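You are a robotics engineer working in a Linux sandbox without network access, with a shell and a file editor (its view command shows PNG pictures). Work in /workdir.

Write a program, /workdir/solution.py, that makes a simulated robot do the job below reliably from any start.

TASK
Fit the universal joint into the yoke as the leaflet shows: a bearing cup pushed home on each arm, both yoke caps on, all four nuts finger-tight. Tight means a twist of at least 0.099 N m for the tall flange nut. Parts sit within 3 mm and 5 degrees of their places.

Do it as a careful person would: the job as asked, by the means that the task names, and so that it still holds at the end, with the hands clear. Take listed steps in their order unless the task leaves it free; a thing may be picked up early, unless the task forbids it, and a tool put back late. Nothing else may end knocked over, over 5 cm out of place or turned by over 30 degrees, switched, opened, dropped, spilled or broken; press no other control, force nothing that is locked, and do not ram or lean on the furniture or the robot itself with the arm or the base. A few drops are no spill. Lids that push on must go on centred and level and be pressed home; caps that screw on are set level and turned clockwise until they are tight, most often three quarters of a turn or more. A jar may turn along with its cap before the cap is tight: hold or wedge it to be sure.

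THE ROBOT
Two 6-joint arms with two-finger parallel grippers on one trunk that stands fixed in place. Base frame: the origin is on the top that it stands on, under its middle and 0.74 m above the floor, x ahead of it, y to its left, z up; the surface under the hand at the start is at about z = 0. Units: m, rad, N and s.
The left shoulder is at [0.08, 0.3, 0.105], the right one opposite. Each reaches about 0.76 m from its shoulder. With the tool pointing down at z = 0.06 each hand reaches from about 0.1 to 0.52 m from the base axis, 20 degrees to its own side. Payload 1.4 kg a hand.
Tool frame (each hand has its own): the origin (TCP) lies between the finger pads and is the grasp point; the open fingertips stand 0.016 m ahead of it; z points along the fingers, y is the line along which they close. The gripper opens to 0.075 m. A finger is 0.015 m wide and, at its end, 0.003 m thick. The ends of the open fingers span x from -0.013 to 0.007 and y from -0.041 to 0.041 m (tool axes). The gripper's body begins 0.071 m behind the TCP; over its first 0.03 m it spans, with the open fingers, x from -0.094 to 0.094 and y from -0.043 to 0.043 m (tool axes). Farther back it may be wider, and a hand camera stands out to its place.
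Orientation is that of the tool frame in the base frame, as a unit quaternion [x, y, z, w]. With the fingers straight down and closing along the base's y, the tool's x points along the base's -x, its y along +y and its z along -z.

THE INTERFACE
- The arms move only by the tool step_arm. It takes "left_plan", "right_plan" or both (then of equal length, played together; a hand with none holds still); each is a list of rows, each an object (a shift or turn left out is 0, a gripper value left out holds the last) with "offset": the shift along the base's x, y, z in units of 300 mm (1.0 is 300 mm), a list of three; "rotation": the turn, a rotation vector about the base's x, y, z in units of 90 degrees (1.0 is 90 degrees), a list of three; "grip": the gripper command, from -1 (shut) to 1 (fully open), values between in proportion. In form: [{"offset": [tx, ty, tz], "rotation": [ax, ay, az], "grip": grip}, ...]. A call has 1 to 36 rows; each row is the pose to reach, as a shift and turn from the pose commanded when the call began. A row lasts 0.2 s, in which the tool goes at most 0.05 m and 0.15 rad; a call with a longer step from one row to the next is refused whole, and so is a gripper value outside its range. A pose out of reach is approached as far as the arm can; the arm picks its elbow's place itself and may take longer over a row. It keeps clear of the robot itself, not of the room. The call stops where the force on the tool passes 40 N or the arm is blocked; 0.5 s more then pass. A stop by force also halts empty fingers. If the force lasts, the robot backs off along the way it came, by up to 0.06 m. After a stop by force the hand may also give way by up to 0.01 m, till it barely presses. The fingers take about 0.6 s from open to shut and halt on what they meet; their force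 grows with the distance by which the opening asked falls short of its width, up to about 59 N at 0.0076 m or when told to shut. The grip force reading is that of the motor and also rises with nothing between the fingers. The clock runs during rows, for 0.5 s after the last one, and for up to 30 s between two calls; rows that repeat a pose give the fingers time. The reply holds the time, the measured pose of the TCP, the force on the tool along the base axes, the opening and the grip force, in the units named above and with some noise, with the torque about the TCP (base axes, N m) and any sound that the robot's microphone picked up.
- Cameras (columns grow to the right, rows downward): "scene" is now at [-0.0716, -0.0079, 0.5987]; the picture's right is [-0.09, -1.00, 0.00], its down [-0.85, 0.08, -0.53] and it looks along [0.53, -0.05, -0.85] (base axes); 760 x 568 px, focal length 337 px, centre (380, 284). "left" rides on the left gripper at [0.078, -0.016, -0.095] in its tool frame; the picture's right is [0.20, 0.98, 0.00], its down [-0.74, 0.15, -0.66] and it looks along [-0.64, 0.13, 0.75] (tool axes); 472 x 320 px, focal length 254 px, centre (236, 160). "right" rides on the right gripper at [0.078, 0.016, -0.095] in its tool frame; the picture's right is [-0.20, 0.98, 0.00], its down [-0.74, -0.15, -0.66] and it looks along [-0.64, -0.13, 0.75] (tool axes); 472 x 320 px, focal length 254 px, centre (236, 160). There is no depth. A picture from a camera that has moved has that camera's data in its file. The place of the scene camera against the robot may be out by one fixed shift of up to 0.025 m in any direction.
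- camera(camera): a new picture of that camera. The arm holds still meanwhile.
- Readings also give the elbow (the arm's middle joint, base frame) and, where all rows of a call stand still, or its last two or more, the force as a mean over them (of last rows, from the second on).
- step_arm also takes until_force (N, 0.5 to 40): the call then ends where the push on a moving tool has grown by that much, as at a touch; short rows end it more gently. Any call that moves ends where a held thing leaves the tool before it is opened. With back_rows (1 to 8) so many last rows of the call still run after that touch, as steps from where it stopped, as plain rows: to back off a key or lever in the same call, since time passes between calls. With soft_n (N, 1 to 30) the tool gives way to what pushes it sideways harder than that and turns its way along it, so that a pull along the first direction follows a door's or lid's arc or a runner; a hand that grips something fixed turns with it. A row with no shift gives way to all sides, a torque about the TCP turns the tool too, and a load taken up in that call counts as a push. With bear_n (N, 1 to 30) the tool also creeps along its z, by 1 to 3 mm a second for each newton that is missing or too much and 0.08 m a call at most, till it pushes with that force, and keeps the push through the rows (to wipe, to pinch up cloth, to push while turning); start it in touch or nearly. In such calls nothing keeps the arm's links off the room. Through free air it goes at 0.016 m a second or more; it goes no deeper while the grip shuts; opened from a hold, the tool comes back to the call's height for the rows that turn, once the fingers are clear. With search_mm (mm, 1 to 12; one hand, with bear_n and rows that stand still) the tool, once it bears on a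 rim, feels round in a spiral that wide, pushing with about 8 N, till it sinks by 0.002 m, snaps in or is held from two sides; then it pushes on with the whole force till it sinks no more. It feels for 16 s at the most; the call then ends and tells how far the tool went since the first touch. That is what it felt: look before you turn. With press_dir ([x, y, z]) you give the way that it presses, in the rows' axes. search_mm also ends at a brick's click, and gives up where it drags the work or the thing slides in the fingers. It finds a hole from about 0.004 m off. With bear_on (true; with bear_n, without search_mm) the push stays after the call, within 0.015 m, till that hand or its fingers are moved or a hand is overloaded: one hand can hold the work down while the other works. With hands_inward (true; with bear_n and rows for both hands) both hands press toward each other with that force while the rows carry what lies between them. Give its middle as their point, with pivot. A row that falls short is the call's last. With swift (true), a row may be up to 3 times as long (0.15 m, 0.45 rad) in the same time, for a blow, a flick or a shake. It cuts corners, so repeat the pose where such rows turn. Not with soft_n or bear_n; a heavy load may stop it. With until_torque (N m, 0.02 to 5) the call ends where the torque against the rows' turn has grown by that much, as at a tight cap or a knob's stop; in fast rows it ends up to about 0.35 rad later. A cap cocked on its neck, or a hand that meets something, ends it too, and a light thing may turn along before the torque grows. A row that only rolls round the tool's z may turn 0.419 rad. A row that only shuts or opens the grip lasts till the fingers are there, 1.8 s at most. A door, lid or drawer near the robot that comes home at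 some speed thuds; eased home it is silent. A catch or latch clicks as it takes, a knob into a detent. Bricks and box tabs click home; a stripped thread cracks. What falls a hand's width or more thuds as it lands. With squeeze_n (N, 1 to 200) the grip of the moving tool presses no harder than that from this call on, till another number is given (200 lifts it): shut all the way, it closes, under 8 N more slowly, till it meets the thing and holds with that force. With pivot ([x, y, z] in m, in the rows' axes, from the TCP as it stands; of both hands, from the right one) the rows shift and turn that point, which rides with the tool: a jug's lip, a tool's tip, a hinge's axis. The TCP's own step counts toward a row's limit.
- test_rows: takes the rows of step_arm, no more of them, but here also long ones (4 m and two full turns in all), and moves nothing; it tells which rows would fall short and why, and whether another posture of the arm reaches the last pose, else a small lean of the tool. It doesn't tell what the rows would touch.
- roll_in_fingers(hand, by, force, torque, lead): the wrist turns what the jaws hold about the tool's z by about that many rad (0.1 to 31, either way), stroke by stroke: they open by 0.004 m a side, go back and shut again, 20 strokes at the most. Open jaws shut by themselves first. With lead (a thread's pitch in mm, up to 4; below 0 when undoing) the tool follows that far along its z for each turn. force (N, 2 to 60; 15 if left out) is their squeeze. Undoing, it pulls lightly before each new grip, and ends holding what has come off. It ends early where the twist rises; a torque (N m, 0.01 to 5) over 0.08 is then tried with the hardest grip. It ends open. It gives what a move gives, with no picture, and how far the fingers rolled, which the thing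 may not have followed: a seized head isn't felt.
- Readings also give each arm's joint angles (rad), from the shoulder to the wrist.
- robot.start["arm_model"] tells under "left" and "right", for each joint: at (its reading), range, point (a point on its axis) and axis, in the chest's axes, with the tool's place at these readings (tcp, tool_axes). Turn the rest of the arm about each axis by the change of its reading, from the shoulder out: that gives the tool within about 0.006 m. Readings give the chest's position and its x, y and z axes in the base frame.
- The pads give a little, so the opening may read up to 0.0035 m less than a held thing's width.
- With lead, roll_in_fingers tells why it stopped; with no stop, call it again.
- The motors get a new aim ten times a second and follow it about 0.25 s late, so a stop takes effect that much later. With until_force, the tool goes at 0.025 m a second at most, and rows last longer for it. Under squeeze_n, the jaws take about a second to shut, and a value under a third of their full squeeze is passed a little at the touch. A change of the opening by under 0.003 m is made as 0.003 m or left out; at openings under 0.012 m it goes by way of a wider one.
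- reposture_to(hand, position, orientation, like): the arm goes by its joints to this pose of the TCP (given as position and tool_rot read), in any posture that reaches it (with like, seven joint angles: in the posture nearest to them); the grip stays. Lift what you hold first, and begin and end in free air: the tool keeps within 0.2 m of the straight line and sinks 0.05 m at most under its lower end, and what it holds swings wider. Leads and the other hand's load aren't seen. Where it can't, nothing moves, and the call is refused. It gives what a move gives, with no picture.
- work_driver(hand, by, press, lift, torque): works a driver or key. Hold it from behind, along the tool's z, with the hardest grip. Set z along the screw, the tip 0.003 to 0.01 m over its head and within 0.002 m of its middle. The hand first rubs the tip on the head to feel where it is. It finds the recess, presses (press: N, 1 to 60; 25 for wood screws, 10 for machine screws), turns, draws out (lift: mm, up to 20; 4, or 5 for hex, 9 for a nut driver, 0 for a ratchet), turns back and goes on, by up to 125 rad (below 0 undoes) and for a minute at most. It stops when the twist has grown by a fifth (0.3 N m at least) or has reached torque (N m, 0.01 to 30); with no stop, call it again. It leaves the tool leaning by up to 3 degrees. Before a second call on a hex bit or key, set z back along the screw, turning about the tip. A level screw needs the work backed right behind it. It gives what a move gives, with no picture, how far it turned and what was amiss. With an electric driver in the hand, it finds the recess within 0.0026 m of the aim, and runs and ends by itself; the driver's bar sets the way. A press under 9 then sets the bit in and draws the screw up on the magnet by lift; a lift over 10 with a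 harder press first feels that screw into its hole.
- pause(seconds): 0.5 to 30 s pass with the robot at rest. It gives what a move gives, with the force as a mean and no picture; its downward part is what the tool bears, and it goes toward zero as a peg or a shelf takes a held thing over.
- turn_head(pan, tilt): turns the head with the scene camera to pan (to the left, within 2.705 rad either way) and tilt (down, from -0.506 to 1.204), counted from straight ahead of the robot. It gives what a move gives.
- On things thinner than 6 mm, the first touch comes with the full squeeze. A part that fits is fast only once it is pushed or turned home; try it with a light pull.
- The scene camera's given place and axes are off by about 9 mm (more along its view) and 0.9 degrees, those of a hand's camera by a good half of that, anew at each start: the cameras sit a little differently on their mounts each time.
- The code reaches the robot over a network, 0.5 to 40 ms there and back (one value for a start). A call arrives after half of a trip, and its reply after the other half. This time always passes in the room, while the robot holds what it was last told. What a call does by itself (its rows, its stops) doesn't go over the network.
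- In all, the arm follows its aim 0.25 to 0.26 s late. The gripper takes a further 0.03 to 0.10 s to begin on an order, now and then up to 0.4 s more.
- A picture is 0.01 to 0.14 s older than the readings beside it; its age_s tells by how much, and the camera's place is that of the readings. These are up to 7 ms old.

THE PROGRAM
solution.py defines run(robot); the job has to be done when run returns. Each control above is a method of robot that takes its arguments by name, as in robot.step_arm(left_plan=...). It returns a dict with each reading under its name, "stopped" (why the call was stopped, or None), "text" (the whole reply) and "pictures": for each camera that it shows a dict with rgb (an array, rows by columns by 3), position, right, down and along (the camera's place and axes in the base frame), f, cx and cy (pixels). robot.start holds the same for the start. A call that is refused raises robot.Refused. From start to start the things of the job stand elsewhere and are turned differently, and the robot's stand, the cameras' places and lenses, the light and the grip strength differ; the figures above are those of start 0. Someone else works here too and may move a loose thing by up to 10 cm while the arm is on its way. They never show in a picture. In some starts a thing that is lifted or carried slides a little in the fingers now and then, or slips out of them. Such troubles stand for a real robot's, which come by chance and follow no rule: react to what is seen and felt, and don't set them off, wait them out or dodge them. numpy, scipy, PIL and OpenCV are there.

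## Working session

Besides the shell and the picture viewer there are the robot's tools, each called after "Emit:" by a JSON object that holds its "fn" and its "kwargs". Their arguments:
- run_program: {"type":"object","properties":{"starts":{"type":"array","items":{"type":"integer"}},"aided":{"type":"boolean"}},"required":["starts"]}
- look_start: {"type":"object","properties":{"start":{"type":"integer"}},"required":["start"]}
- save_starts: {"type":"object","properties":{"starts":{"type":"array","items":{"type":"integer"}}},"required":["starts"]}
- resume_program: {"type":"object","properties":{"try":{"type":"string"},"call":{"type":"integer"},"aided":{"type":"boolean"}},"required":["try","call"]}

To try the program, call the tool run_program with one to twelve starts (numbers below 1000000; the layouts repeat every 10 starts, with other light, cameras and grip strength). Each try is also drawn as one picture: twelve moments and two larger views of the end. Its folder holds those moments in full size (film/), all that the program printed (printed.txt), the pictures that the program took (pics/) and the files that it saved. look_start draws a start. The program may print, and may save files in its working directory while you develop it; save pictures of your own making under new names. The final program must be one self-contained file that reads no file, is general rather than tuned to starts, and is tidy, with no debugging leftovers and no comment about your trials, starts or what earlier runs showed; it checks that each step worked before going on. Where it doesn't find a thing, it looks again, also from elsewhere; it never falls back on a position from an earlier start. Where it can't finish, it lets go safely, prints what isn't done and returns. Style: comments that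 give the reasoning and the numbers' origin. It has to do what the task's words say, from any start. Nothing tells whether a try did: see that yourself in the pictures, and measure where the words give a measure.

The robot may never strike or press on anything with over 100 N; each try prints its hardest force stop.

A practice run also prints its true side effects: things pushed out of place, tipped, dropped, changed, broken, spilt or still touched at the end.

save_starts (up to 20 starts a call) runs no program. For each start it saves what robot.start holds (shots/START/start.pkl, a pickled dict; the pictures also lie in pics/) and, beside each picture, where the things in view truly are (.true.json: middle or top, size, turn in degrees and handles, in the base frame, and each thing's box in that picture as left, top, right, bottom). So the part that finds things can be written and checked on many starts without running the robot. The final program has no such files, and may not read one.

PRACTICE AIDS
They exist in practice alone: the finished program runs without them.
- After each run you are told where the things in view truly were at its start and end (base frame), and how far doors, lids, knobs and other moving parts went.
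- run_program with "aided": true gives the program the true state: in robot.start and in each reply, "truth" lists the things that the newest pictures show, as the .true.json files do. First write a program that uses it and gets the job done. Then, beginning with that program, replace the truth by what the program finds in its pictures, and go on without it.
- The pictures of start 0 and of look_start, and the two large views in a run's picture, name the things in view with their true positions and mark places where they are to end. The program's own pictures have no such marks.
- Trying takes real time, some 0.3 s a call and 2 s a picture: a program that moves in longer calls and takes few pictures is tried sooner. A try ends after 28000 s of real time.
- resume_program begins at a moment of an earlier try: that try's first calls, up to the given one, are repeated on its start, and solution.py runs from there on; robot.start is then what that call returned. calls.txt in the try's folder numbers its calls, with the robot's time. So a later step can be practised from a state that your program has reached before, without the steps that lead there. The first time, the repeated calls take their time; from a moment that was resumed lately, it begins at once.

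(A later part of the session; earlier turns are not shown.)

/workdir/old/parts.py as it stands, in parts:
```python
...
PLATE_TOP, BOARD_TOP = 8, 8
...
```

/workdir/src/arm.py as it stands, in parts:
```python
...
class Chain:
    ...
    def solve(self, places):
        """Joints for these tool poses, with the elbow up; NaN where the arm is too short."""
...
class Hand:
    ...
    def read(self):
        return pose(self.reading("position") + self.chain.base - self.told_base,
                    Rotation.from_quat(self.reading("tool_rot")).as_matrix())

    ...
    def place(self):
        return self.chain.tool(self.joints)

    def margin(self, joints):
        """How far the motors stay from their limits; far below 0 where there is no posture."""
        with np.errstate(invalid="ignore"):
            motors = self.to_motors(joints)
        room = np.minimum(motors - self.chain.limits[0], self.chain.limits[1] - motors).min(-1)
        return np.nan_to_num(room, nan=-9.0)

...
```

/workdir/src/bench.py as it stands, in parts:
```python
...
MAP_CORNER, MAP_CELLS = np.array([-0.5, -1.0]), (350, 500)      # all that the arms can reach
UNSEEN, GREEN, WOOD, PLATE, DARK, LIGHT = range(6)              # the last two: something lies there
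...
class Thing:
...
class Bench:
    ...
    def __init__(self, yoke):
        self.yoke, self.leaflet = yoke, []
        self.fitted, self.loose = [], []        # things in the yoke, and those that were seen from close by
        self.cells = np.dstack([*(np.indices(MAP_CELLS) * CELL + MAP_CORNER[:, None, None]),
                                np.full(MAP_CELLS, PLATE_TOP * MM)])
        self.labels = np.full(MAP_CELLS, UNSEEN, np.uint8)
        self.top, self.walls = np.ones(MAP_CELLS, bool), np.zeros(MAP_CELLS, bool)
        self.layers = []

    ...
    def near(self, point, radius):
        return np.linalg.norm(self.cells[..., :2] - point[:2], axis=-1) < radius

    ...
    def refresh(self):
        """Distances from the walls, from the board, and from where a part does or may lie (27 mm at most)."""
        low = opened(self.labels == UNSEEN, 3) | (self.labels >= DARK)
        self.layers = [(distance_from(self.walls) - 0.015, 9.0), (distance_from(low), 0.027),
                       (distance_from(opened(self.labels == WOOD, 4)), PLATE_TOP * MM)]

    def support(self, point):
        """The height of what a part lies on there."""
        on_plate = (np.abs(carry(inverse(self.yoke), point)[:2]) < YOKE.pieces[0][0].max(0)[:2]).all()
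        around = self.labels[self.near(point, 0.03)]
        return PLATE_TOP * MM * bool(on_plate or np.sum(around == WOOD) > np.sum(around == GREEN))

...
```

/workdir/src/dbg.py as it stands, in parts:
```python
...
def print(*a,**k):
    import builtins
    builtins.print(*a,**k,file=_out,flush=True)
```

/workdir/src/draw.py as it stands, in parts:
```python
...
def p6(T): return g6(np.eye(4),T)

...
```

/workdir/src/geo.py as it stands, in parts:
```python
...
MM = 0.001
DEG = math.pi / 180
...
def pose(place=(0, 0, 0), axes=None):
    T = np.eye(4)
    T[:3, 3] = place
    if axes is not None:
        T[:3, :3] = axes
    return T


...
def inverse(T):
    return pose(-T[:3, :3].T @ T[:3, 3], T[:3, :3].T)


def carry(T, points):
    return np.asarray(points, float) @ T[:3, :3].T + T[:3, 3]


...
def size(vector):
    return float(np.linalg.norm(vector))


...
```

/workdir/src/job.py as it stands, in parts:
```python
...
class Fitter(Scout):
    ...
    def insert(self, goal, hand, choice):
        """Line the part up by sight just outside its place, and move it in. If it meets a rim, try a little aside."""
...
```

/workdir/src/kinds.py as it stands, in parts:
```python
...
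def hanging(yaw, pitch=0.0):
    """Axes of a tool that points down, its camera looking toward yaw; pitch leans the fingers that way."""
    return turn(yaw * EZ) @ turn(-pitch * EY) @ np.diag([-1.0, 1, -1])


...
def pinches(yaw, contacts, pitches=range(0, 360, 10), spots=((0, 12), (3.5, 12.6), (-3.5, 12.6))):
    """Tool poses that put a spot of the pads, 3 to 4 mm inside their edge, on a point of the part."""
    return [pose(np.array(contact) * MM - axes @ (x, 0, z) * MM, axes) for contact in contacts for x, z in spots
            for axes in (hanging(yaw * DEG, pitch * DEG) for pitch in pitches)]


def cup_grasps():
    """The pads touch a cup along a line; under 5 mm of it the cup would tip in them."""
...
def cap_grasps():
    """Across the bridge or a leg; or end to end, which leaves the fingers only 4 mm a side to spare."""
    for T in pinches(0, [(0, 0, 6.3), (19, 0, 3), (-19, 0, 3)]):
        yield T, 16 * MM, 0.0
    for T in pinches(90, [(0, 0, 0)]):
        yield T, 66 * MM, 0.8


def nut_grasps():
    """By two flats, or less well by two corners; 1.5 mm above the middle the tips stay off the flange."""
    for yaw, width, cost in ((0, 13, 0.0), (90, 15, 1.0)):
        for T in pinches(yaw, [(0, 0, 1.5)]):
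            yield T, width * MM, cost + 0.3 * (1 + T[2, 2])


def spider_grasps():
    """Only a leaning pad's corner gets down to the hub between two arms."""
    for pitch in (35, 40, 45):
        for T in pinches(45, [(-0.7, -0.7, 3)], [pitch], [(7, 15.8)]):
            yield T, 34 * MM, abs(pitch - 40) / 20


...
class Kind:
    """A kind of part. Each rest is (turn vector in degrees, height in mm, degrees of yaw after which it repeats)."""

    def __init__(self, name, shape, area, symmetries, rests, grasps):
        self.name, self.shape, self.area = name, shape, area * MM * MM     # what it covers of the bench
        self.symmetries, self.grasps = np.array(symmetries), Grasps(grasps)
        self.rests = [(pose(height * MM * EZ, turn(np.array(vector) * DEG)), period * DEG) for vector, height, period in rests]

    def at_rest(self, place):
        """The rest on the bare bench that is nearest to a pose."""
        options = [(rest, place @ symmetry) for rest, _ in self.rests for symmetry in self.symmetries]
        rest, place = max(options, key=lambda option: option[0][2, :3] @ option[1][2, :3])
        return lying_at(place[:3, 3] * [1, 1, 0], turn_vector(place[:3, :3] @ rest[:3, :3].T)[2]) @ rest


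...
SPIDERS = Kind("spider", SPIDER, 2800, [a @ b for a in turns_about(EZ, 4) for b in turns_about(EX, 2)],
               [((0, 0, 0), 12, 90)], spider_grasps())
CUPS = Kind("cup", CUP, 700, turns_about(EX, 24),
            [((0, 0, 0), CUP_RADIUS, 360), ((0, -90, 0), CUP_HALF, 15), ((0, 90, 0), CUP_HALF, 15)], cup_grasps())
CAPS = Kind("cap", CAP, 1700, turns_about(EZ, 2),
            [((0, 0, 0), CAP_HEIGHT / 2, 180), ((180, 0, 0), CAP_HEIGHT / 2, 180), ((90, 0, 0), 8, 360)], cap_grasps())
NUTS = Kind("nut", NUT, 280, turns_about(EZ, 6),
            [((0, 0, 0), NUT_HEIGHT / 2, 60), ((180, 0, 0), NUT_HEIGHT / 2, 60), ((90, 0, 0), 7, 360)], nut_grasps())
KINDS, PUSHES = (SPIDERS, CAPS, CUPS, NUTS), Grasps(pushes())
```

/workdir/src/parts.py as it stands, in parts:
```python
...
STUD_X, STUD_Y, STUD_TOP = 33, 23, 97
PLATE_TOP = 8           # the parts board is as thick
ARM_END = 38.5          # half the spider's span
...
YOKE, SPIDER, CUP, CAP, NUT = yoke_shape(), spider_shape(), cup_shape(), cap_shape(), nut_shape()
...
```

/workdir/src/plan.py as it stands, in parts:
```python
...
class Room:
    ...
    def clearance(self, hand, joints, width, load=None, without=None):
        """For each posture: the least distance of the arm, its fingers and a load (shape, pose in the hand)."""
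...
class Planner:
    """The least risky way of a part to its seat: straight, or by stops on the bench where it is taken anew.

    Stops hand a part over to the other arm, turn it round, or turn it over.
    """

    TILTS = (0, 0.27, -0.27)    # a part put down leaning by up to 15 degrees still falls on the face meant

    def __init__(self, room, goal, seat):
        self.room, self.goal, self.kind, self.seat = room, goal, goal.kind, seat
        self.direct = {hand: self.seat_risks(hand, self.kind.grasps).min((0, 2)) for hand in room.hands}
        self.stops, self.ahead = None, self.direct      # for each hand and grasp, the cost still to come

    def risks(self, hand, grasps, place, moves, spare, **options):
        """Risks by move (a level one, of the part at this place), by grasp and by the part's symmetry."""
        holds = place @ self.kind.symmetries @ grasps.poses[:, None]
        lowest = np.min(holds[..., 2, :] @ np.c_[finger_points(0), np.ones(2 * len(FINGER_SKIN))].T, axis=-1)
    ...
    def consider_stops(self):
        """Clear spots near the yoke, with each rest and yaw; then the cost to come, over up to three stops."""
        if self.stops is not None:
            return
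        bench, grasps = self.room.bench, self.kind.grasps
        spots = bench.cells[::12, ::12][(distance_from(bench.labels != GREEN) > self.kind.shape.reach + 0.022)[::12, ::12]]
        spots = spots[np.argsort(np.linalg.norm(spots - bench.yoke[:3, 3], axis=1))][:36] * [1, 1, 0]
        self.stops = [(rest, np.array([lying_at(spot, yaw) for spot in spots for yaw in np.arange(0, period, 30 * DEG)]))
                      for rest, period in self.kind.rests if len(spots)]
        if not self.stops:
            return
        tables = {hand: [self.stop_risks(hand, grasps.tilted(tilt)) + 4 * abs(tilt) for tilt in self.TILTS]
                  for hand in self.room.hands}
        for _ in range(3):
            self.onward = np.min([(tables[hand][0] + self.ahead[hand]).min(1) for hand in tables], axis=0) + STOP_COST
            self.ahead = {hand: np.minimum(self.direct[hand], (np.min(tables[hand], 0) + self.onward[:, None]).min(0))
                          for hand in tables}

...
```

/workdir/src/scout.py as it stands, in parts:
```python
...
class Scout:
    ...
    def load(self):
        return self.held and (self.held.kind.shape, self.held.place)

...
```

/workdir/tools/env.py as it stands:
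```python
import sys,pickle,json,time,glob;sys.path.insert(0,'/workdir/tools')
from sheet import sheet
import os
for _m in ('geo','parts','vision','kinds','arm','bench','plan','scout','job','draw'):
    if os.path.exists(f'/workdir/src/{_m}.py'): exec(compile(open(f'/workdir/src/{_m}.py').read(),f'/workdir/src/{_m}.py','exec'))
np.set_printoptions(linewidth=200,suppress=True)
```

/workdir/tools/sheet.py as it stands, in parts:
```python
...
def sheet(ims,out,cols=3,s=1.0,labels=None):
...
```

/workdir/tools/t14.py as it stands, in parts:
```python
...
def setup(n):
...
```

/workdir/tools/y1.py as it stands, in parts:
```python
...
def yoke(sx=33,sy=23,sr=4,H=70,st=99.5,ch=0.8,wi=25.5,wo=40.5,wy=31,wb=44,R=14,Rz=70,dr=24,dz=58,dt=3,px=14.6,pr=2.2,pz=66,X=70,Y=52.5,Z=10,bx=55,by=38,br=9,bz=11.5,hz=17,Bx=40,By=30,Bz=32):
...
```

```bash
cd /workdir; (python3 tools/t14.py 'range(0,5)' > v/p0.txt 2>&1 &) ; python3 tools/t14.py 'range(5,9)' > v/p1.txt 2>&1; sleep 25; cat v/p0.txt v/p1.txt | cut -c1-260
```

```text
== start 0
spider                       [281 15 12] direct [0.3 0.3] | r 0.4 w34 lean40 seat 0.3 short 0 lean40 0.0s
cup of the first saddle      [310 -256 22] direct [1.2 1.6] | r 2.0 w27 lean40 seat 1.3 short 9 lean40 4.7s
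cup of the second saddle     [356 -288 22] direct [1.2 1.2] | r 2.1 w27 lean20 seat 1.1 short 9 lean20 4.6s
cup of the first free arm    [401 -321 22] direct [0.5 0.4] | r 1.1 w27 lean10 seat 0.5 short 0 lean10 3.6s
cup of the second free arm   [446 -354 22] direct [0.8 2.0] | r 1.1 w27 lean10 seat 0.7 short 0 lean10 4.6s
first cap                    [213 98 10] direct [0.3 0.3] | r 0.5 w16 lean30 seat 0.3 short 0 lean30 0.8s
second cap                   [171 168 10] direct [0.3 0.3] | l 1.0 w16 lean10 seat 0.6 short 0 lean10 0.9s
first nut                    [155 -135 7] direct [0.3 0.3] NO PICK strokes 0.5/210 inf/0 0.9s
second nut                   [381 -36 7] direct [0.3 0.3] | r 0.7 w13 lean20 seat 0.3 short 0 lean20 strokes 0.6/195 inf/0 0.7s
third nut                    [405 -224 7] direct [0.3 0.3] | r 0.7 w13 lean10 seat 0.3 short 0 lean10 strokes 0.5/210 inf/0 0.5s
fourth nut                   [324 -369 15] direct [0.3 0.3] | r 0.7 w13 lean10 seat 0.3 short 0 lean10 strokes 0.6/195 inf/0 1.0s
== start 1
spider                       [202 47 12] direct [0.3 0.3] | l 0.5 w34 lean40 seat 0.3 short 0 lean40 0.0s
cup of the first saddle      [347 -169 22] direct [1.2 1.6] | l 3.1 w27 lean25 seat 1.3 short 9 lean20 4.6s
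cup of the second saddle     [383 -212 22] direct [1.2 1.2] | r 4.9 w27 lean30 stop 4.5 [412 -136 14] | l 1.8 w27 lean50 seat 0.9 short 9 lean50 5.3s
cup of the first free arm    [419 -255 22] direct [0.5 0.4] | r 3.8 w27 lean30 stop 3.6 [412 -136 14] | l 0.9 w27 lean40 seat 0.3 short 0 lean40 7.4s
cup of the second free arm   [455 -298 22] direct [0.8 2.0] | r 1.1 w27 lean10 seat 0.7 short 0 lean10 3.1s
first cap                    [94 -163 10] direct [0.3 0.3] | r 0.5 w16 lean30 seat 0.3 short 0 lean30 1.0s
second cap                   [104 8 10] direct [0.3 0.3] | r 0.5 w16 lean30 seat 0.3 short 0 lean30 1.1s
first nut                    [171 -205 7] direct [0.3 0.3] | r 0.7 w13 lean10 seat 0.3 short 0 lean10 strokes 0.5/210 inf/0 0.8s
second nut                   [293 -402 7] direct [0.3 0.3] | r 0.7 w13 lean10 seat 0.3 short 0 lean10 strokes 0.6/195 inf/0 0.8s
third nut                    [580 -263 7] direct [0.3 0.3] | r 0.7 w13 lean30 seat 0.3 short 0 lean30 strokes 0.5/210 inf/0 0.8s
the fourth nut none
== start 2
spider                       [159 13 12] direct [0.3 0.3] | l 0.5 w34 lean40 seat 0.3 short 0 lean40 0.0s
cup of the first saddle      [230 -263 22] direct [1.2 1.6] | r 5.0 w27 lean10 stop 4.5 [412 -232 14] | r 1.7 w27 lean50 seat 0.9 short 9 lean50 7.4s
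cup of the second saddle     [226 -319 22] direct [1.2 1.2] | r 5.0 w27 lean10 stop 4.5 [316 -232 14] | r 1.8 w27 lean10 seat 0.9 short 9 lean10 6.7s
cup of the first free arm    [222 -375 22] direct [0.5 1.0] | r 3.9 w27 lean36 seat 1.3 short 0 lean25 3.7s
the cup of the second free arm none
first cap                    [364 55 10] direct [0.3 0.3] | r 0.5 w16 lean30 seat 0.3 short 0 lean30 1.1s
second cap                   [153 170 10] direct [0.3 0.3] | l 0.6 w16 lean30 seat 0.3 short 0 lean30 1.1s
first nut                    [332 -79 17] direct [0.3 0.3] | r 0.8 w13 lean10 seat 0.3 short 0 lean10 strokes 0.5/225 inf/0 1.0s
second nut                   [368 -98 7] direct [0.3 0.3] | r 0.7 w13 lean10 seat 0.3 short 0 lean10 strokes 0.5/210 inf/0 0.9s
third nut                    [264 -190 7] direct [0.3 0.3] | r 0.7 w13 lean10 seat 0.3 short 0 lean10 strokes 0.5/225 inf/0 0.7s
fourth nut                   [285 -373 7] direct [0.3 0.3] | r 0.7 w13 lean10 seat 0.3 short 0 lean10 strokes 0.6/210 inf/0 0.8s
== start 3
spider                       [178 -341 12] direct [0.3 0.3] NO PICK 0.0s
cup of the first saddle      [356 -302 22] direct [1.2 inf] | r 2.5 w27 lean40 seat 1.6 short 9 lean40 3.3s
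cup of the second saddle     [395 -342 22] direct [1.2 1.1] | r 2.2 w27 lean30 seat 1.3 short 9 lean30 4.7s
cup of the first free arm    [434 -382 22] direct [0.5 0.4] | r 1.2 w27 lean10 seat 0.4 short 0 lean10 3.0s
Traceback (most recent call last):
  File "/workdir/tools/t14.py", line 42, in <module>
    if d.short is not None: txt+=f' seat {d.cost:.1f} short {d.short*1e3:.0f} lean{math.acos(-(g.seat@d.place@c.grasp)[2,2])/DEG:.0f}'; break
                                                                                   ~~~~~~~~~^^^^^^^^^^^^^^^^^^^^^^^^^^^^^^^^
ValueError: math domain error
== start 5
spider                       [328 187 12] direct [0.3 0.3] | l 0.6 w34 lean40 seat 0.3 short 0 lean40 0.0s
cup of the first saddle      [310 -219 22] direct [1.2 1.3] | r 1.8 w27 lean40 seat 1.1 short 9 lean40 4.0s
cup of the second saddle     [316 -274 22] direct [1.2 1.2] | r 5.0 w27 lean20 stop 4.4 [460 -136 14] | l 1.7 w27 lean50 seat 0.9 short 9 lean50 8.4s
cup of the first free arm    [323 -330 22] direct [0.5 0.7] | r 4.2 w27 lean10 stop 3.6 [172 -184 14] | r 0.8 w27 lean0 seat 0.5 short 3 lean0 9.3s
cup of the second free arm   [329 -386 22] direct [0.3 0.3] | r 0.7 w27 lean40 seat 0.3 short 0 lean40 3.5s
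first cap                    [450 -64 10] direct [0.3 0.3] | r 0.5 w16 lean30 seat 0.3 short 0 lean30 1.0s
second cap                   [179 299 10] direct [0.3 0.3] | l 0.8 w16 lean20 seat 0.5 short 0 lean20 0.9s
first nut                    [189 -116 7] direct [0.3 0.3] | r 0.7 w13 lean10 seat 0.3 short 0 lean10 strokes 0.5/210 inf/0 0.9s
second nut                   [386 -157 7] direct [0.3 0.3] | r 0.7 w13 lean20 seat 0.3 short 0 lean20 strokes 0.6/210 0.6/195 1.1s
third nut                    [276 -238 15] direct [0.3 0.3] | r 0.7 w13 lean10 seat 0.3 short 0 lean10 strokes 0.5/210 inf/0 1.1s
fourth nut                   [174 -260 7] direct [0.3 0.3] | r 0.7 w13 lean20 seat 0.3 short 0 lean20 strokes 0.6/210 1.5/75 0.9s
== start 6
spider                       [361 -15 12] direct [0.4 0.3] | l 0.5 w34 lean40 seat 0.3 short 0 lean40 0.1s
cup of the first saddle      [311 -359 22] direct [1.2 inf] | r 1.9 w27 lean40 seat 1.2 short 9 lean40 3.5s
cup of the second saddle     [313 -415 22] direct [1.2 1.1] | r 4.9 w27 lean20 stop 4.4 [364 -184 14] | l 1.7 w27 lean40 seat 1.1 short 9 lean40 7.7s
cup of the first free arm    [314 -471 22] direct [0.5 1.4] | r 4.0 w27 lean20 stop 4.2 [316 -232 14] | r 1.0 w27 lean10 seat 0.4 short 0 lean10 7.0s
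cup of the second free arm   [316 -527 22] direct [0.4 1.1] | r 0.7 w27 lean40 seat 0.3 short 0 lean40 3.8s
first cap                    [121 -100 10] direct [0.3 0.7] | r 0.5 w16 lean20 seat 0.3 short 0 lean20 0.7s
second cap                   [86 122 10] direct [0.3 0.4] | r 1.4 w66 lean20 seat 0.3 short 0 lean20 0.8s
first nut                    [329 -286 7] direct [0.3 0.3] | r 0.7 w13 lean10 seat 0.3 short 0 lean10 strokes 0.6/180 inf/0 0.6s
second nut                   [369 -229 7] direct [0.3 0.3] | r 0.7 w13 lean10 seat 0.3 short 0 lean10 strokes 0.5/225 inf/0 0.6s
third nut                    [277 -350 15] direct [0.3 0.3] | r 0.7 w13 lean10 seat 0.4 short 0 lean10 strokes 0.6/225 inf/0 0.6s
fourth nut                   [-23 -471 7] direct [0.3 0.3] | r 0.7 w13 lean10 seat 0.3 short 0 lean10 strokes 0.5/225 inf/0 0.6s
== start 7
spider                       [189 252 12] direct [0.3 0.3] NO PICK 0.1s
cup of the first saddle      [219 -216 22] direct [1.2 1.3] | r 1.8 w27 lean40 seat 1.1 short 9 lean40 4.6s
cup of the second saddle     [214 -272 22] direct [1.2 1.2] | r 5.0 w27 lean10 stop 4.4 [220 -136 14] | r 1.7 w27 lean10 seat 0.9 short 9 lean10 8.0s
cup of the first free arm    [210 -328 22] direct [0.5 0.7] | r 4.2 w27 lean10 stop 3.5 [124 -88 14] | r 0.8 w27 lean0 seat 0.5 short 3 lean0 7.6s
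the cup of the second free arm none
first cap                    [422 251 10] direct [0.3 0.3] | l 0.5 w16 lean40 seat 0.3 short 0 lean40 1.1s
second cap                   [335 384 10] direct [0.3 0.3] | l 0.5 w16 lean40 seat 0.3 short 0 lean40 1.0s
first nut                    [298 -147 7] direct [0.3 0.3] | r 0.7 w13 lean10 seat 0.3 short 0 lean10 strokes 0.5/210 inf/0 0.8s
second nut                   [91 17 7] direct [0.3 0.3] | r 0.7 w13 lean30 seat 0.3 short 0 lean30 strokes 0.6/210 0.6/195 1.2s
third nut                    [276 -221 7] direct [0.3 0.3] | r 0.7 w13 lean10 seat 0.3 short 0 lean10 strokes 0.5/210 inf/0 1.2s
fourth nut                   [153 -217 15] direct [0.3 0.3] | r 0.7 w13 lean20 seat 0.3 short 0 lean20 strokes 0.6/210 1.5/75 1.1s
== start 8
spider                       [415 -37 12] direct [0.3 0.3] | l 0.5 w34 lean40 seat 0.3 short 0 lean40 0.0s
cup of the first saddle      [324 -246 22] direct [1.2 1.3] | r 1.8 w27 lean40 seat 1.1 short 9 lean40 1.9s
cup of the second saddle     [323 -302 22] direct [1.2 1.2] | r 5.0 w27 lean20 stop 4.5 [460 -136 14] | l 1.8 w27 lean40 seat 1.1 short 9 lean40 5.5s
cup of the first free arm    [323 -358 22] direct [0.5 0.7] | r 4.2 w27 lean10 stop 3.6 [172 -136 14] | r 0.8 w27 lean0 seat 0.5 short 3 lean0 5.0s
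cup of the second free arm   [322 -414 22] direct [0.3 0.3] | r 0.7 w27 lean40 seat 0.3 short 0 lean40 2.6s
first cap                    [426 111 10] direct [0.3 0.3] | r 0.5 w16 lean40 seat 0.3 short 0 lean40 0.6s
second cap                   [406 232 10] direct [0.3 0.3] | l 0.5 w16 lean30 seat 0.3 short 0 lean30 0.4s
first nut                    [191 -85 7] direct [0.3 0.3] | r 0.7 w13 lean20 seat 0.3 short 0 lean20 strokes 0.5/210 inf/0 0.5s
second nut                   [122 -55 7] direct [0.3 0.3] | l 0.7 w13 lean20 seat 0.3 short 0 lean20 strokes 0.6/210 0.6/195 0.5s
third nut                    [419 -190 7] direct [0.3 0.3] | r 0.7 w13 lean20 seat 0.3 short 0 lean20 strokes 0.5/210 inf/0 0.5s
fourth nut                   [137 -241 7] direct [0.3 0.3] | r 0.8 w13 lean20 seat 0.4 short 0 lean20 strokes 0.7/210 1.5/75 0.4s
```

```bash
cd /workdir; sed -i 's/math.acos(-/math.acos(-0.999999*/g' tools/t14.py; python3 - <<'EOF'
import cv2,sys,json,glob
sys.path.insert(0,'tools');from sheet import sheet
ims=[];lab=[]
for n in (0,10,20,30,1,11,21,31,2,12,22,32):
    f=glob.glob(f'shots/{n}/pics/*scene*.true.json')[0]
    tr=json.load(open(f))['things']; im=cv2.imread(f.replace('.true.json','.png'))[:,:,::-1]
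    for x in tr:
        if 'nut' in x['name'] and (x['tilt']>20 or 0.0155<x['centre'][2]):
            print(n,x); b=x['box']; cx,cy=(b[0]+b[2])//2,(b[1]+b[3])//2
            ims.append(cv2.resize(im[int(cy)-35:int(cy)+35,int(cx)-45:int(cx)+45],None,fx=5,fy=5,interpolation=cv2.INTER_CUBIC));lab.append(n)
sheet(ims,'v/a.png',4,1,lab)
EOF
```

```text
0 {'name': 'tall flange nut', 'centre': [0.159, -0.143, 0.007], 'size': [0.016, 0.016, 0.013], 'yaw': 134.0, 'tilt': 90, 'foot_top_z': [-0.003, 0.018], 'box': [432, 339, 442, 350]}
10 {'name': 'tall flange nut', 'centre': [0.159, -0.143, 0.007], 'size': [0.016, 0.016, 0.013], 'yaw': 134.0, 'tilt': 90, 'foot_top_z': [-0.003, 0.018], 'box': [440, 347, 452, 360]}
20 {'name': 'tall flange nut', 'centre': [0.159, -0.143, 0.007], 'size': [0.016, 0.016, 0.013], 'yaw': 134.0, 'tilt': 90, 'foot_top_z': [-0.003, 0.018], 'box': [392, 293, 402, 303]}
30 {'name': 'tall flange nut', 'centre': [0.159, -0.143, 0.007], 'size': [0.016, 0.016, 0.013], 'yaw': 134.0, 'tilt': 90, 'foot_top_z': [-0.003, 0.018], 'box': [447, 331, 460, 343]}
11 {'name': 'tall flange nut', 'centre': [0.275, -0.183, 0.007], 'size': [0.016, 0.016, 0.013], 'yaw': 37.0, 'tilt': 93, 'foot_top_z': [-0.004, 0.018], 'box': [368, 263, 375, 270]}
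31 {'name': 'tall flange nut', 'centre': [0.275, -0.183, 0.007], 'size': [0.016, 0.016, 0.013], 'yaw': 37.0, 'tilt': 93, 'foot_top_z': [-0.004, 0.018], 'box': [374, 285, 380, 293]}
2 {'name': 'tall flange nut', 'centre': [0.327, -0.086, 0.017], 'size': [0.016, 0.016, 0.013], 'yaw': 103.0, 'tilt': 0, 'foot_top_z': [0.01, 0.023], 'box': [338, 188, 347, 194]}
12 {'name': 'tall flange nut', 'centre': [0.327, -0.086, 0.017], 'size': [0.016, 0.016, 0.013], 'yaw': 103.0, 'tilt': 0, 'foot_top_z': [0.01, 0.023], 'box': [365, 279, 373, 285]}
22 {'name': 'tall flange nut', 'centre': [0.327, -0.086, 0.017], 'size': [0.016, 0.016, 0.013], 'yaw': 103.0, 'tilt': 0, 'foot_top_z': [0.01, 0.023], 'box': [358, 216, 366, 222]}
```

View /workdir/v/a.png

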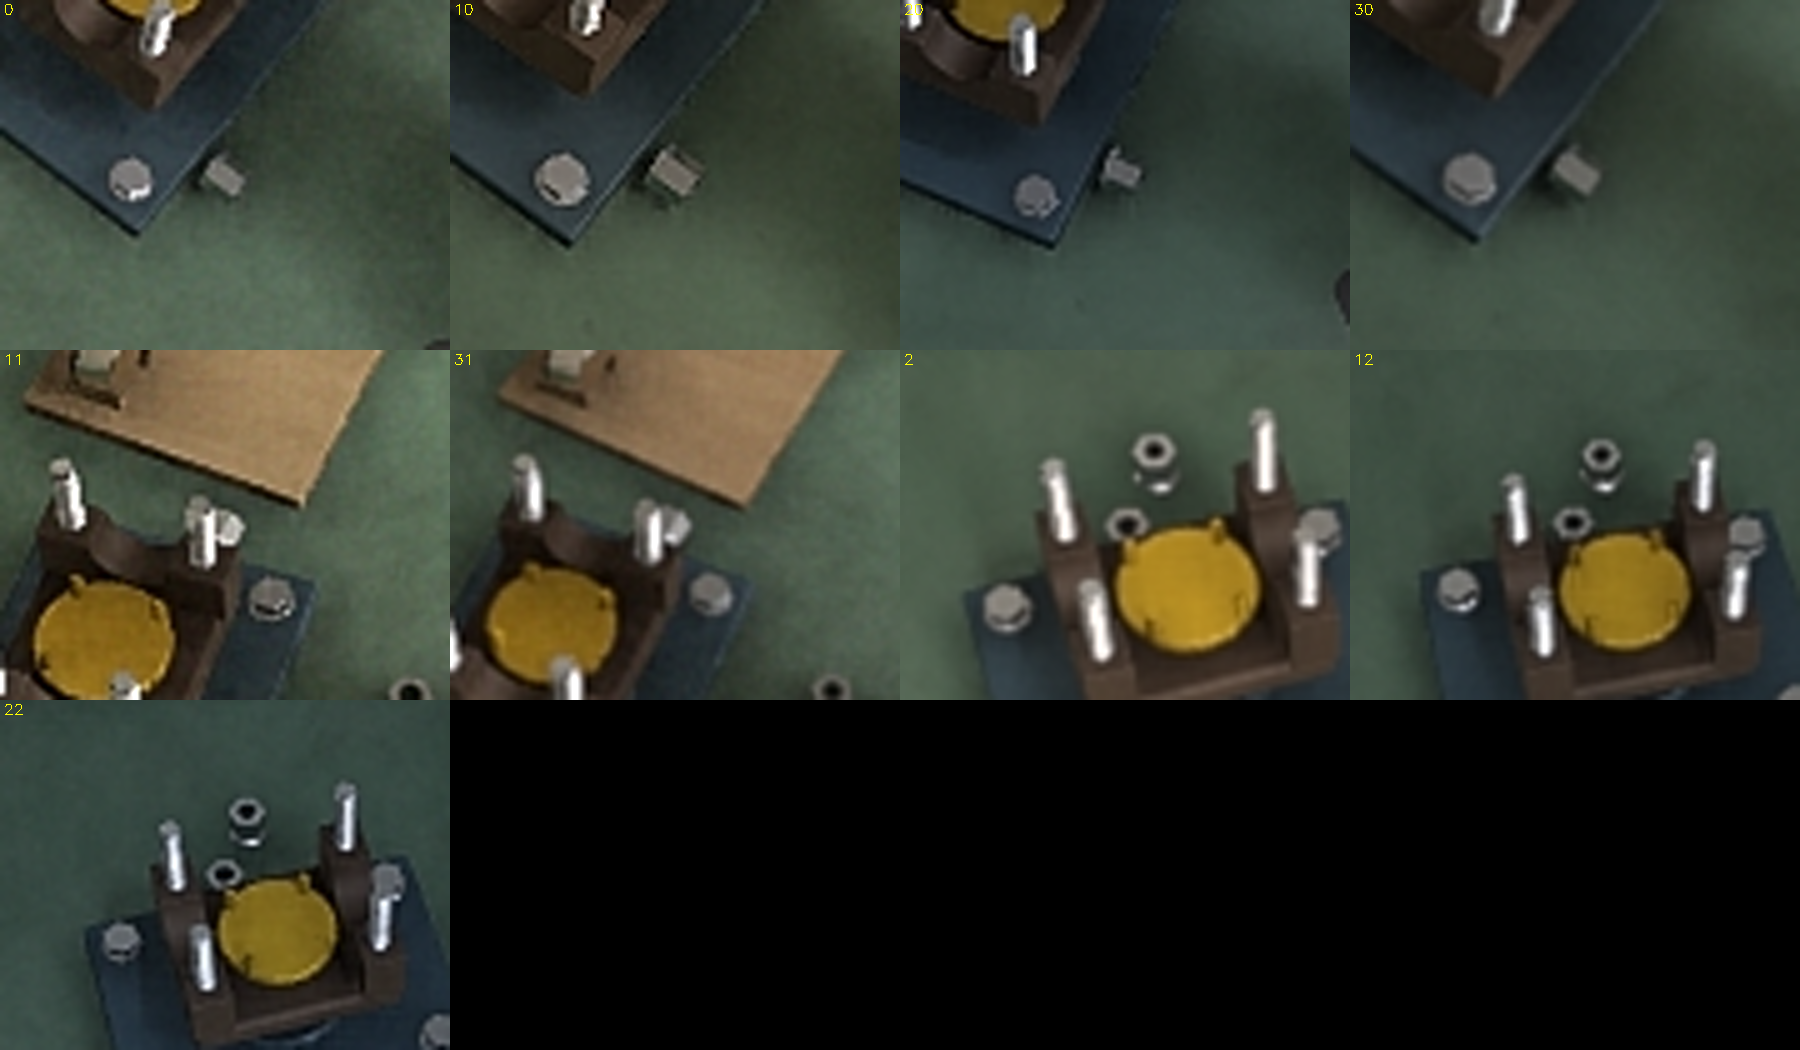

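```bash
cd /workdir; python3 - <<'EOF'
p='/workdir/src/parts.py'; s=open(p).read()
s=s.replace("PLATE_TOP = 8           # the parts board is as thick","PLATE_TOP, BOARD_TOP = 10, 8")
open(p,'w').write(s)
p='/workdir/src/bench.py'; s=open(p).read()
s=s.replace("np.full(MAP_CELLS, PLATE_TOP * MM)","np.full(MAP_CELLS, BOARD_TOP * MM)").replace("self.labels == WOOD, 4)), PLATE_TOP * MM)","self.labels == WOOD, 4)), BOARD_TOP * MM)")
s=s.replace('''        on_plate = (np.abs(carry(inverse(self.yoke), point)[:2]) < YOKE.pieces[0][0].max(0)[:2]).all()
        around = self.labels[self.near(point, 0.03)]
        return PLATE_TOP * MM * bool(on_plate or np.sum(around == WOOD) > np.sum(around == GREEN))''','''        if (np.abs(carry(inverse(self.yoke), point)[:2]) < YOKE.pieces[0][0].max(0)[:2] + MM).all():
            return PLATE_TOP * MM
        around = self.labels[self.near(point, 0.03)]
        return BOARD_TOP * MM * (np.sum(around == WOOD) > np.sum(around == GREEN))''')
open(p,'w').write(s)
p='/workdir/src/kinds.py'; s=open(p).read()
s=s.replace('''    """Only a leaning pad's corner gets down to the hub between two arms."""
''','''    """Only a leaning pad's corner gets down to the hub between two arms. Held by an arm, it may droop."""
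    for T in pinches(0, [(30, 0, 0)], spots=[(0, 11)]):
        yield T, 16 * MM, 2.0
''')
s=s.replace('''    """A kind of part. Each rest is (turn vector in degrees, height in mm, degrees of yaw after which it repeats)."""

    def __init__(self, name, shape, area, symmetries, rests, grasps):
        self.name, self.shape, self.area = name, shape, area * MM * MM     # what it covers of the bench
''','''    """A kind of part. Each rest is (turn vector in degrees, height in mm, degrees of yaw after which it repeats).

    Put down leaning by one of the tilts, half of what would topple it, it still falls on the face meant.
    """

    def __init__(self, name, shape, area, symmetries, rests, tilts, grasps):
        self.name, self.shape, self.area = name, shape, area * MM * MM     # what it covers of the bench
        self.tilts = [0.0] + [sign * tilt * DEG for tilt in tilts for sign in (1, -1)]
''')
s=s.replace("12, 90)], spider_grasps())","12, 90)], [], spider_grasps())")
s=s.replace("CUP_HALF, 15)], cup_grasps())","CUP_HALF, 15)], [17], cup_grasps())")
s=s.replace("8, 360)], cap_grasps())","8, 360)], [20], cap_grasps())")
s=s.replace("7, 360)], nut_grasps())","7, 360)], [15, 28], nut_grasps())")
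open(p,'w').write(s)
p='/workdir/src/plan.py'; s=open(p).read()
s=s.replace('''    TILTS = (0, 0.27, -0.27)    # a part put down leaning by up to 15 degrees still falls on the face meant

''','').replace("self.TILTS","self.kind.tilts")
open(p,'w').write(s)
EOF
(python3 tools/t14.py '(0,11)' > v/p0.txt 2>&1 &) ; python3 tools/t14.py '(3,4,7)' > v/p1.txt 2>&1; sleep 5; cat v/p0.txt v/p1.txt | cut -c1-260
```

```text
== start 0
spider                       [280 15 12] direct [0.3 0.3] | r 0.4 w34 lean40 seat 0.3 short 0 lean40 0.2s
cup of the first saddle      [309 -256 22] direct [1.2 1.6] | r 2.0 w27 lean40 seat 1.3 short 9 lean40 4.2s
cup of the second saddle     [355 -288 22] direct [1.2 1.2] | r 2.1 w27 lean20 seat 1.1 short 9 lean20 5.1s
cup of the first free arm    [400 -321 22] direct [0.5 0.4] | r 1.1 w27 lean10 seat 0.5 short 0 lean10 4.8s
cup of the second free arm   [445 -354 22] direct [0.8 2.0] | r 1.1 w27 lean10 seat 0.7 short 0 lean10 4.6s
first cap                    [212 98 10] direct [0.3 0.3] | r 0.5 w16 lean30 seat 0.3 short 0 lean30 1.0s
second cap                   [170 168 10] direct [0.3 0.3] | l 1.0 w16 lean40 seat 0.5 short 3 lean40 1.4s
first nut                    [154 -135 7] direct [0.3 0.3] NO PICK strokes 0.5/210 inf/0 1.2s
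second nut                   [380 -36 7] direct [0.3 0.3] | r 0.7 w13 lean20 seat 0.3 short 0 lean20 strokes 0.6/195 inf/0 1.1s
third nut                    [404 -224 7] direct [0.3 0.3] | r 0.7 w13 lean10 seat 0.3 short 0 lean10 strokes 0.5/210 inf/0 1.0s
fourth nut                   [323 -369 15] direct [0.3 0.3] | r 0.7 w13 lean10 seat 0.3 short 0 lean10 strokes 0.6/195 inf/0 0.8s
== start 11
spider                       [207 34 12] direct [0.3 0.3] | l 0.5 w34 lean40 seat 0.3 short 0 lean40 0.3s
cup of the first saddle      [352 -182 22] direct [1.2 1.6] | l 3.1 w27 lean25 seat 1.3 short 9 lean20 4.5s
cup of the second saddle     [388 -225 22] direct [1.2 1.2] | r 4.9 w27 lean30 stop 4.4 [412 -136 14] | l 1.6 w27 lean50 seat 0.9 short 9 lean50 7.9s
cup of the first free arm    [424 -268 22] direct [0.5 0.4] | r 3.9 w27 lean30 stop 3.4 [412 -136 14] | l 0.7 w27 lean50 seat 0.4 short 0 lean50 6.9s
cup of the second free arm   [460 -311 22] direct [0.8 2.0] | r 1.1 w27 lean10 seat 0.7 short 0 lean10 3.9s
first cap                    [99 -176 10] direct [0.3 0.3] | r 0.5 w16 lean30 seat 0.3 short 0 lean30 1.3s
second cap                   [109 -5 10] direct [0.3 0.3] | r 0.5 w16 lean30 seat 0.3 short 0 lean30 1.5s
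first nut                    [268 -189 7] direct [0.3 0.3] | r 6.3 w15 lean0 stop 5.0 [76 -88 7] | l 2.1 w15 lean50 seat 0.3 short 0 lean40 strokes 0.5/210 inf/0 1.6s
second nut                   [176 -218 7] direct [0.3 0.3] | r 0.7 w13 lean0 seat 0.3 short 0 lean0 strokes 0.6/195 inf/0 1.2s
third nut                    [298 -415 7] direct [0.3 0.3] | r 0.7 w13 lean10 seat 0.3 short 0 lean10 strokes 0.5/210 inf/0 0.9s
fourth nut                   [585 -276 7] direct [0.3 0.3] | r 0.7 w13 lean30 seat 0.3 short 0 lean30 strokes 0.6/195 inf/0 0.9s
== start 3
spider                       [177 -341 12] direct [0.3 0.3] | r 2.6 w16 lean0 seat 0.3 short 0 lean0 0.3s
cup of the first saddle      [355 -302 22] direct [1.2 inf] | r 2.5 w27 lean40 seat 1.6 short 9 lean40 4.7s
cup of the second saddle     [394 -342 22] direct [1.2 1.1] | r 2.2 w27 lean30 seat 1.3 short 9 lean30 4.3s
cup of the first free arm    [433 -382 22] direct [0.5 0.4] | r 1.2 w27 lean10 seat 0.4 short 0 lean10 3.9s
cup of the second free arm   [472 -422 22] direct [3.6 inf] | r 4.3 w27 lean0 seat 3.5 short 9 lean0 4.2s
first cap                    [298 -70 10] direct [0.3 0.6] | r 0.5 w16 lean30 seat 0.3 short 0 lean30 1.1s
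second cap                   [20 165 10] direct [0.3 0.3] | r 1.5 w66 lean0 seat 0.3 short 0 lean0 1.1s
first nut                    [202 -39 7] direct [0.3 0.3] | r 0.7 w13 lean10 seat 0.3 short 0 lean10 strokes 0.5/225 inf/0 0.9s
second nut                   [383 -163 7] direct [0.3 0.3] | r 0.7 w13 lean10 seat 0.4 short 0 lean10 strokes 0.6/210 inf/0 1.0s
third nut                    [294 -435 7] direct [0.3 0.8] | r 0.7 w13 lean10 seat 0.3 short 0 lean10 strokes 0.5/225 inf/0 0.8s
fourth nut                   [532 -300 7] direct [0.3 0.3] | r 0.7 w13 lean20 seat 0.3 short 0 lean20 strokes 0.5/210 inf/0 0.8s
== start 4
spider                       [178 185 12] direct [0.3 0.3] | r 0.5 w34 lean40 seat 0.3 short 0 lean40 0.2s
cup of the first saddle      [266 -192 22] direct [1.2 1.3] | r 1.8 w27 lean40 seat 1.1 short 9 lean40 4.2s
cup of the second saddle     [266 -248 22] direct [1.2 1.2] | r 5.0 w27 lean20 stop 5.4 [412 -136 14] | l 2.7 w27 lean52 seat 0.9 short 9 lean50 7.5s
cup of the first free arm    [266 -304 22] direct [0.5 0.7] | r 4.2 w27 lean10 stop 3.6 [76 -88 14] | r 0.9 w27 lean0 seat 0.6 short 3 lean0 7.6s
cup of the second free arm   [265 -360 22] direct [0.3 0.3] | r 0.7 w27 lean40 seat 0.3 short 0 lean40 5.3s
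first cap                    [225 89 10] direct [0.3 0.3] | r 0.5 w16 lean30 seat 0.3 short 0 lean30 1.4s
second cap                   [416 271 10] direct [0.3 0.3] | l 0.5 w16 lean30 seat 0.3 short 0 lean30 1.2s
first nut                    [164 -43 7] direct [0.3 0.3] | r 0.7 w13 lean10 seat 0.3 short 0 lean10 strokes 0.5/210 inf/0 0.8s
second nut                   [392 7 7] direct [0.3 0.3] | r 0.7 w13 lean20 seat 0.3 short 0 lean20 strokes 0.6/210 0.6/195 1.2s
third nut                    [368 -194 7] direct [0.3 0.3] | r 0.7 w13 lean20 seat 0.3 short 0 lean20 strokes 0.5/210 inf/0 1.1s
fourth nut                   [145 -438 7] direct [0.3 0.3] | r 0.7 w13 lean20 seat 0.3 short 0 lean20 strokes 0.7/210 1.5/75 1.0s
== start 7
spider                       [189 252 12] direct [0.3 0.3] | l 2.7 w16 lean10 seat 0.4 short 0 lean10 0.2s
cup of the first saddle      [219 -216 22] direct [1.2 1.3] | r 1.8 w27 lean40 seat 1.1 short 9 lean40 1.8s
cup of the second saddle     [214 -272 22] direct [1.2 1.2] | r 5.0 w27 lean10 stop 4.4 [220 -136 14] | r 1.7 w27 lean10 seat 0.9 short 9 lean10 4.3s
cup of the first free arm    [210 -328 22] direct [0.5 0.7] | r 4.2 w27 lean10 stop 3.5 [124 -88 14] | r 0.8 w27 lean0 seat 0.5 short 3 lean0 4.6s
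the cup of the second free arm none
first cap                    [422 251 10] direct [0.3 0.3] | l 0.5 w16 lean40 seat 0.3 short 0 lean40 0.5s
second cap                   [335 384 10] direct [0.3 0.3] | l 0.5 w16 lean30 seat 0.3 short 0 lean30 0.6s
first nut                    [298 -147 7] direct [0.3 0.3] | r 0.7 w13 lean10 seat 0.3 short 0 lean10 strokes 0.5/210 inf/0 0.5s
second nut                   [91 17 7] direct [0.3 0.3] | r 0.7 w13 lean30 seat 0.3 short 0 lean30 strokes 0.6/210 0.6/195 0.5s
third nut                    [276 -221 7] direct [0.3 0.3] | r 0.7 w13 lean10 seat 0.3 short 0 lean10 strokes 0.5/210 inf/0 0.5s
fourth nut                   [153 -217 15] direct [0.3 0.3] | r 0.7 w13 lean20 seat 0.3 short 0 lean20 strokes 0.6/210 1.5/75 0.5s
```

```bash
cd /workdir; cat > tools/t15.py <<'EOF'
__name__='x'
exec(open('/workdir/tools/t14.py').read())
f=setup(0);b=f.bench
for g in f.goals[:7]: g.thing=Thing(g.kind,g.seat); b.fitted.append(g.thing)
t=min([t for t in b.loose if t.kind is NUTS],key=lambda t:size(t.place[:3,3]-b.yoke[:3,3]))
print(p6(inverse(b.yoke)@t.place))
for h in f.hands:
  for yaw in range(-180,180,15):
    row=[]
    for pitch in range(-30,50,10):
        R=hanging(yaw*DEG,pitch*DEG); T=pose(t.place[:3,3]-R@[0,0,0.012],R)
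        q=h.chain.solve(T); m=h.margin(q)
        row.append(f'{f.room.clearance(h,q,0.029,without=t)[0]*1e3:6.1f}' if m>0.05 else '     -')
    print(h.side,f'{yaw:5d}',*row)
EOF
python3 tools/t15.py
```

```text
[-30.5 -63.4 7.0 1.2 126.7 126.7]
right  -180   -3.5   -4.4   -4.3   -3.0      -      -      -      -
right  -165   -3.0   -4.0      -      -      -      -      -      -
right  -150      -      -      -      -      -      -      -      -
right  -135      -      -      -      -      -      -      -      -
right  -120      -      -      -      -      -      -      -      -
right  -105      -      -      -      -      -      -      -      -
right   -90   -3.5      -      -      -      -      -      -      -
right   -75   -4.7   -4.4   -7.5      -      -      -      -      -
right   -60   -7.8  -10.7  -11.6   -9.8  -12.9      -      -      -
right   -45  -18.6  -17.5  -14.5  -13.3  -11.1  -11.1      -      -
right   -30  -15.6  -19.4  -14.1  -10.7   -9.4  -11.1   -5.4      -
right   -15  -26.0  -34.0  -20.5  -12.0  -14.9   -9.7   -7.7   -4.6
right     0  -38.0  -23.8  -20.9  -17.4  -14.8   -9.8   -7.0   -3.8
right    15  -28.2  -20.5  -15.0  -13.8   -9.3  -10.7   -3.0   -1.6
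right    30  -32.2  -18.3  -17.1  -12.1   -7.3   -5.2   -0.8   -0.7
right    45  -38.3  -32.7  -19.5  -13.5   -6.6   -6.6   -2.2   -7.0
right    60  -22.2  -20.2  -12.5  -12.5   -7.8   -9.8  -21.2  -28.6
right    75  -14.8  -18.5  -14.1  -13.3   -9.3   -6.4  -13.0  -18.2
right    90  -15.4  -17.1  -13.5  -19.0  -13.5  -13.1   -4.2   -3.8
right   105   -5.7  -14.8  -14.5  -11.8  -14.9   -8.6   -7.7   -4.6
right   120   -4.7   -5.3  -13.9  -10.6  -14.4  -11.7   -8.7  -10.5
right   135   -4.7   -4.5   -8.6  -11.1   -8.1  -14.2  -18.6  -12.0
right   150   -4.7   -4.5   -4.3   -9.6  -12.9   -9.2  -14.4      -
right   165   -4.7   -4.4   -4.3   -4.3  -12.6  -13.6      -      -
left  -180   -3.5   -4.4   -4.3   -3.0  -12.7  -18.8  -14.8      -
left  -165   -3.0   -4.0   -3.7   -3.0   -3.7  -10.2  -16.0  -19.3
left  -150      -      -  -15.0   -2.5   -1.5   -7.0  -15.8  -13.9
left  -135      -      -      -  -12.6   -0.6  -12.8  -19.0  -18.3
left  -120      -      -      -  -20.6   -7.6  -13.6  -14.8  -15.5
left  -105      -      -      -  -25.4   -9.9   -6.9  -11.4  -15.7
left   -90      -      -      -  -26.2   -5.5  -14.4  -17.4  -14.8
left   -75      -      -      -  -22.9  -12.5  -18.1  -12.3  -16.6
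left   -60      -      -      -  -16.1  -12.9   -9.1  -12.7   -8.4
left   -45      -      -      -  -13.3  -11.1  -11.1  -11.1   -6.2
left   -30      -      -      -  -10.7   -9.4  -11.1   -5.4   -4.6
left   -15      -      -  -20.5  -12.0  -14.9   -9.7   -7.7   -4.6
left     0      -  -23.8  -20.9  -17.4  -14.8   -9.8   -7.0   -3.8
left    15  -28.2  -20.5  -15.0  -13.8   -9.3  -10.7   -3.0   -2.9
left    30  -32.2  -18.3  -17.1  -12.1   -7.3   -5.2      -      -
left    45  -38.3  -32.7  -19.5      -      -      -      -      -
left    60      -      -      -      -      -      -      -      -
left    75      -      -      -      -      -      -      -      -
left    90      -      -      -      -      -      -      -      -
left   105      -      -      -      -      -      -      -      -
left   120      -      -      -      -      -      -      -      -
left   135      -      -      -      -      -      -      -      -
left   150      -      -      -      -      -      -      -      -
left   165   -4.7   -4.4   -4.3   -4.3      -      -      -      -
```

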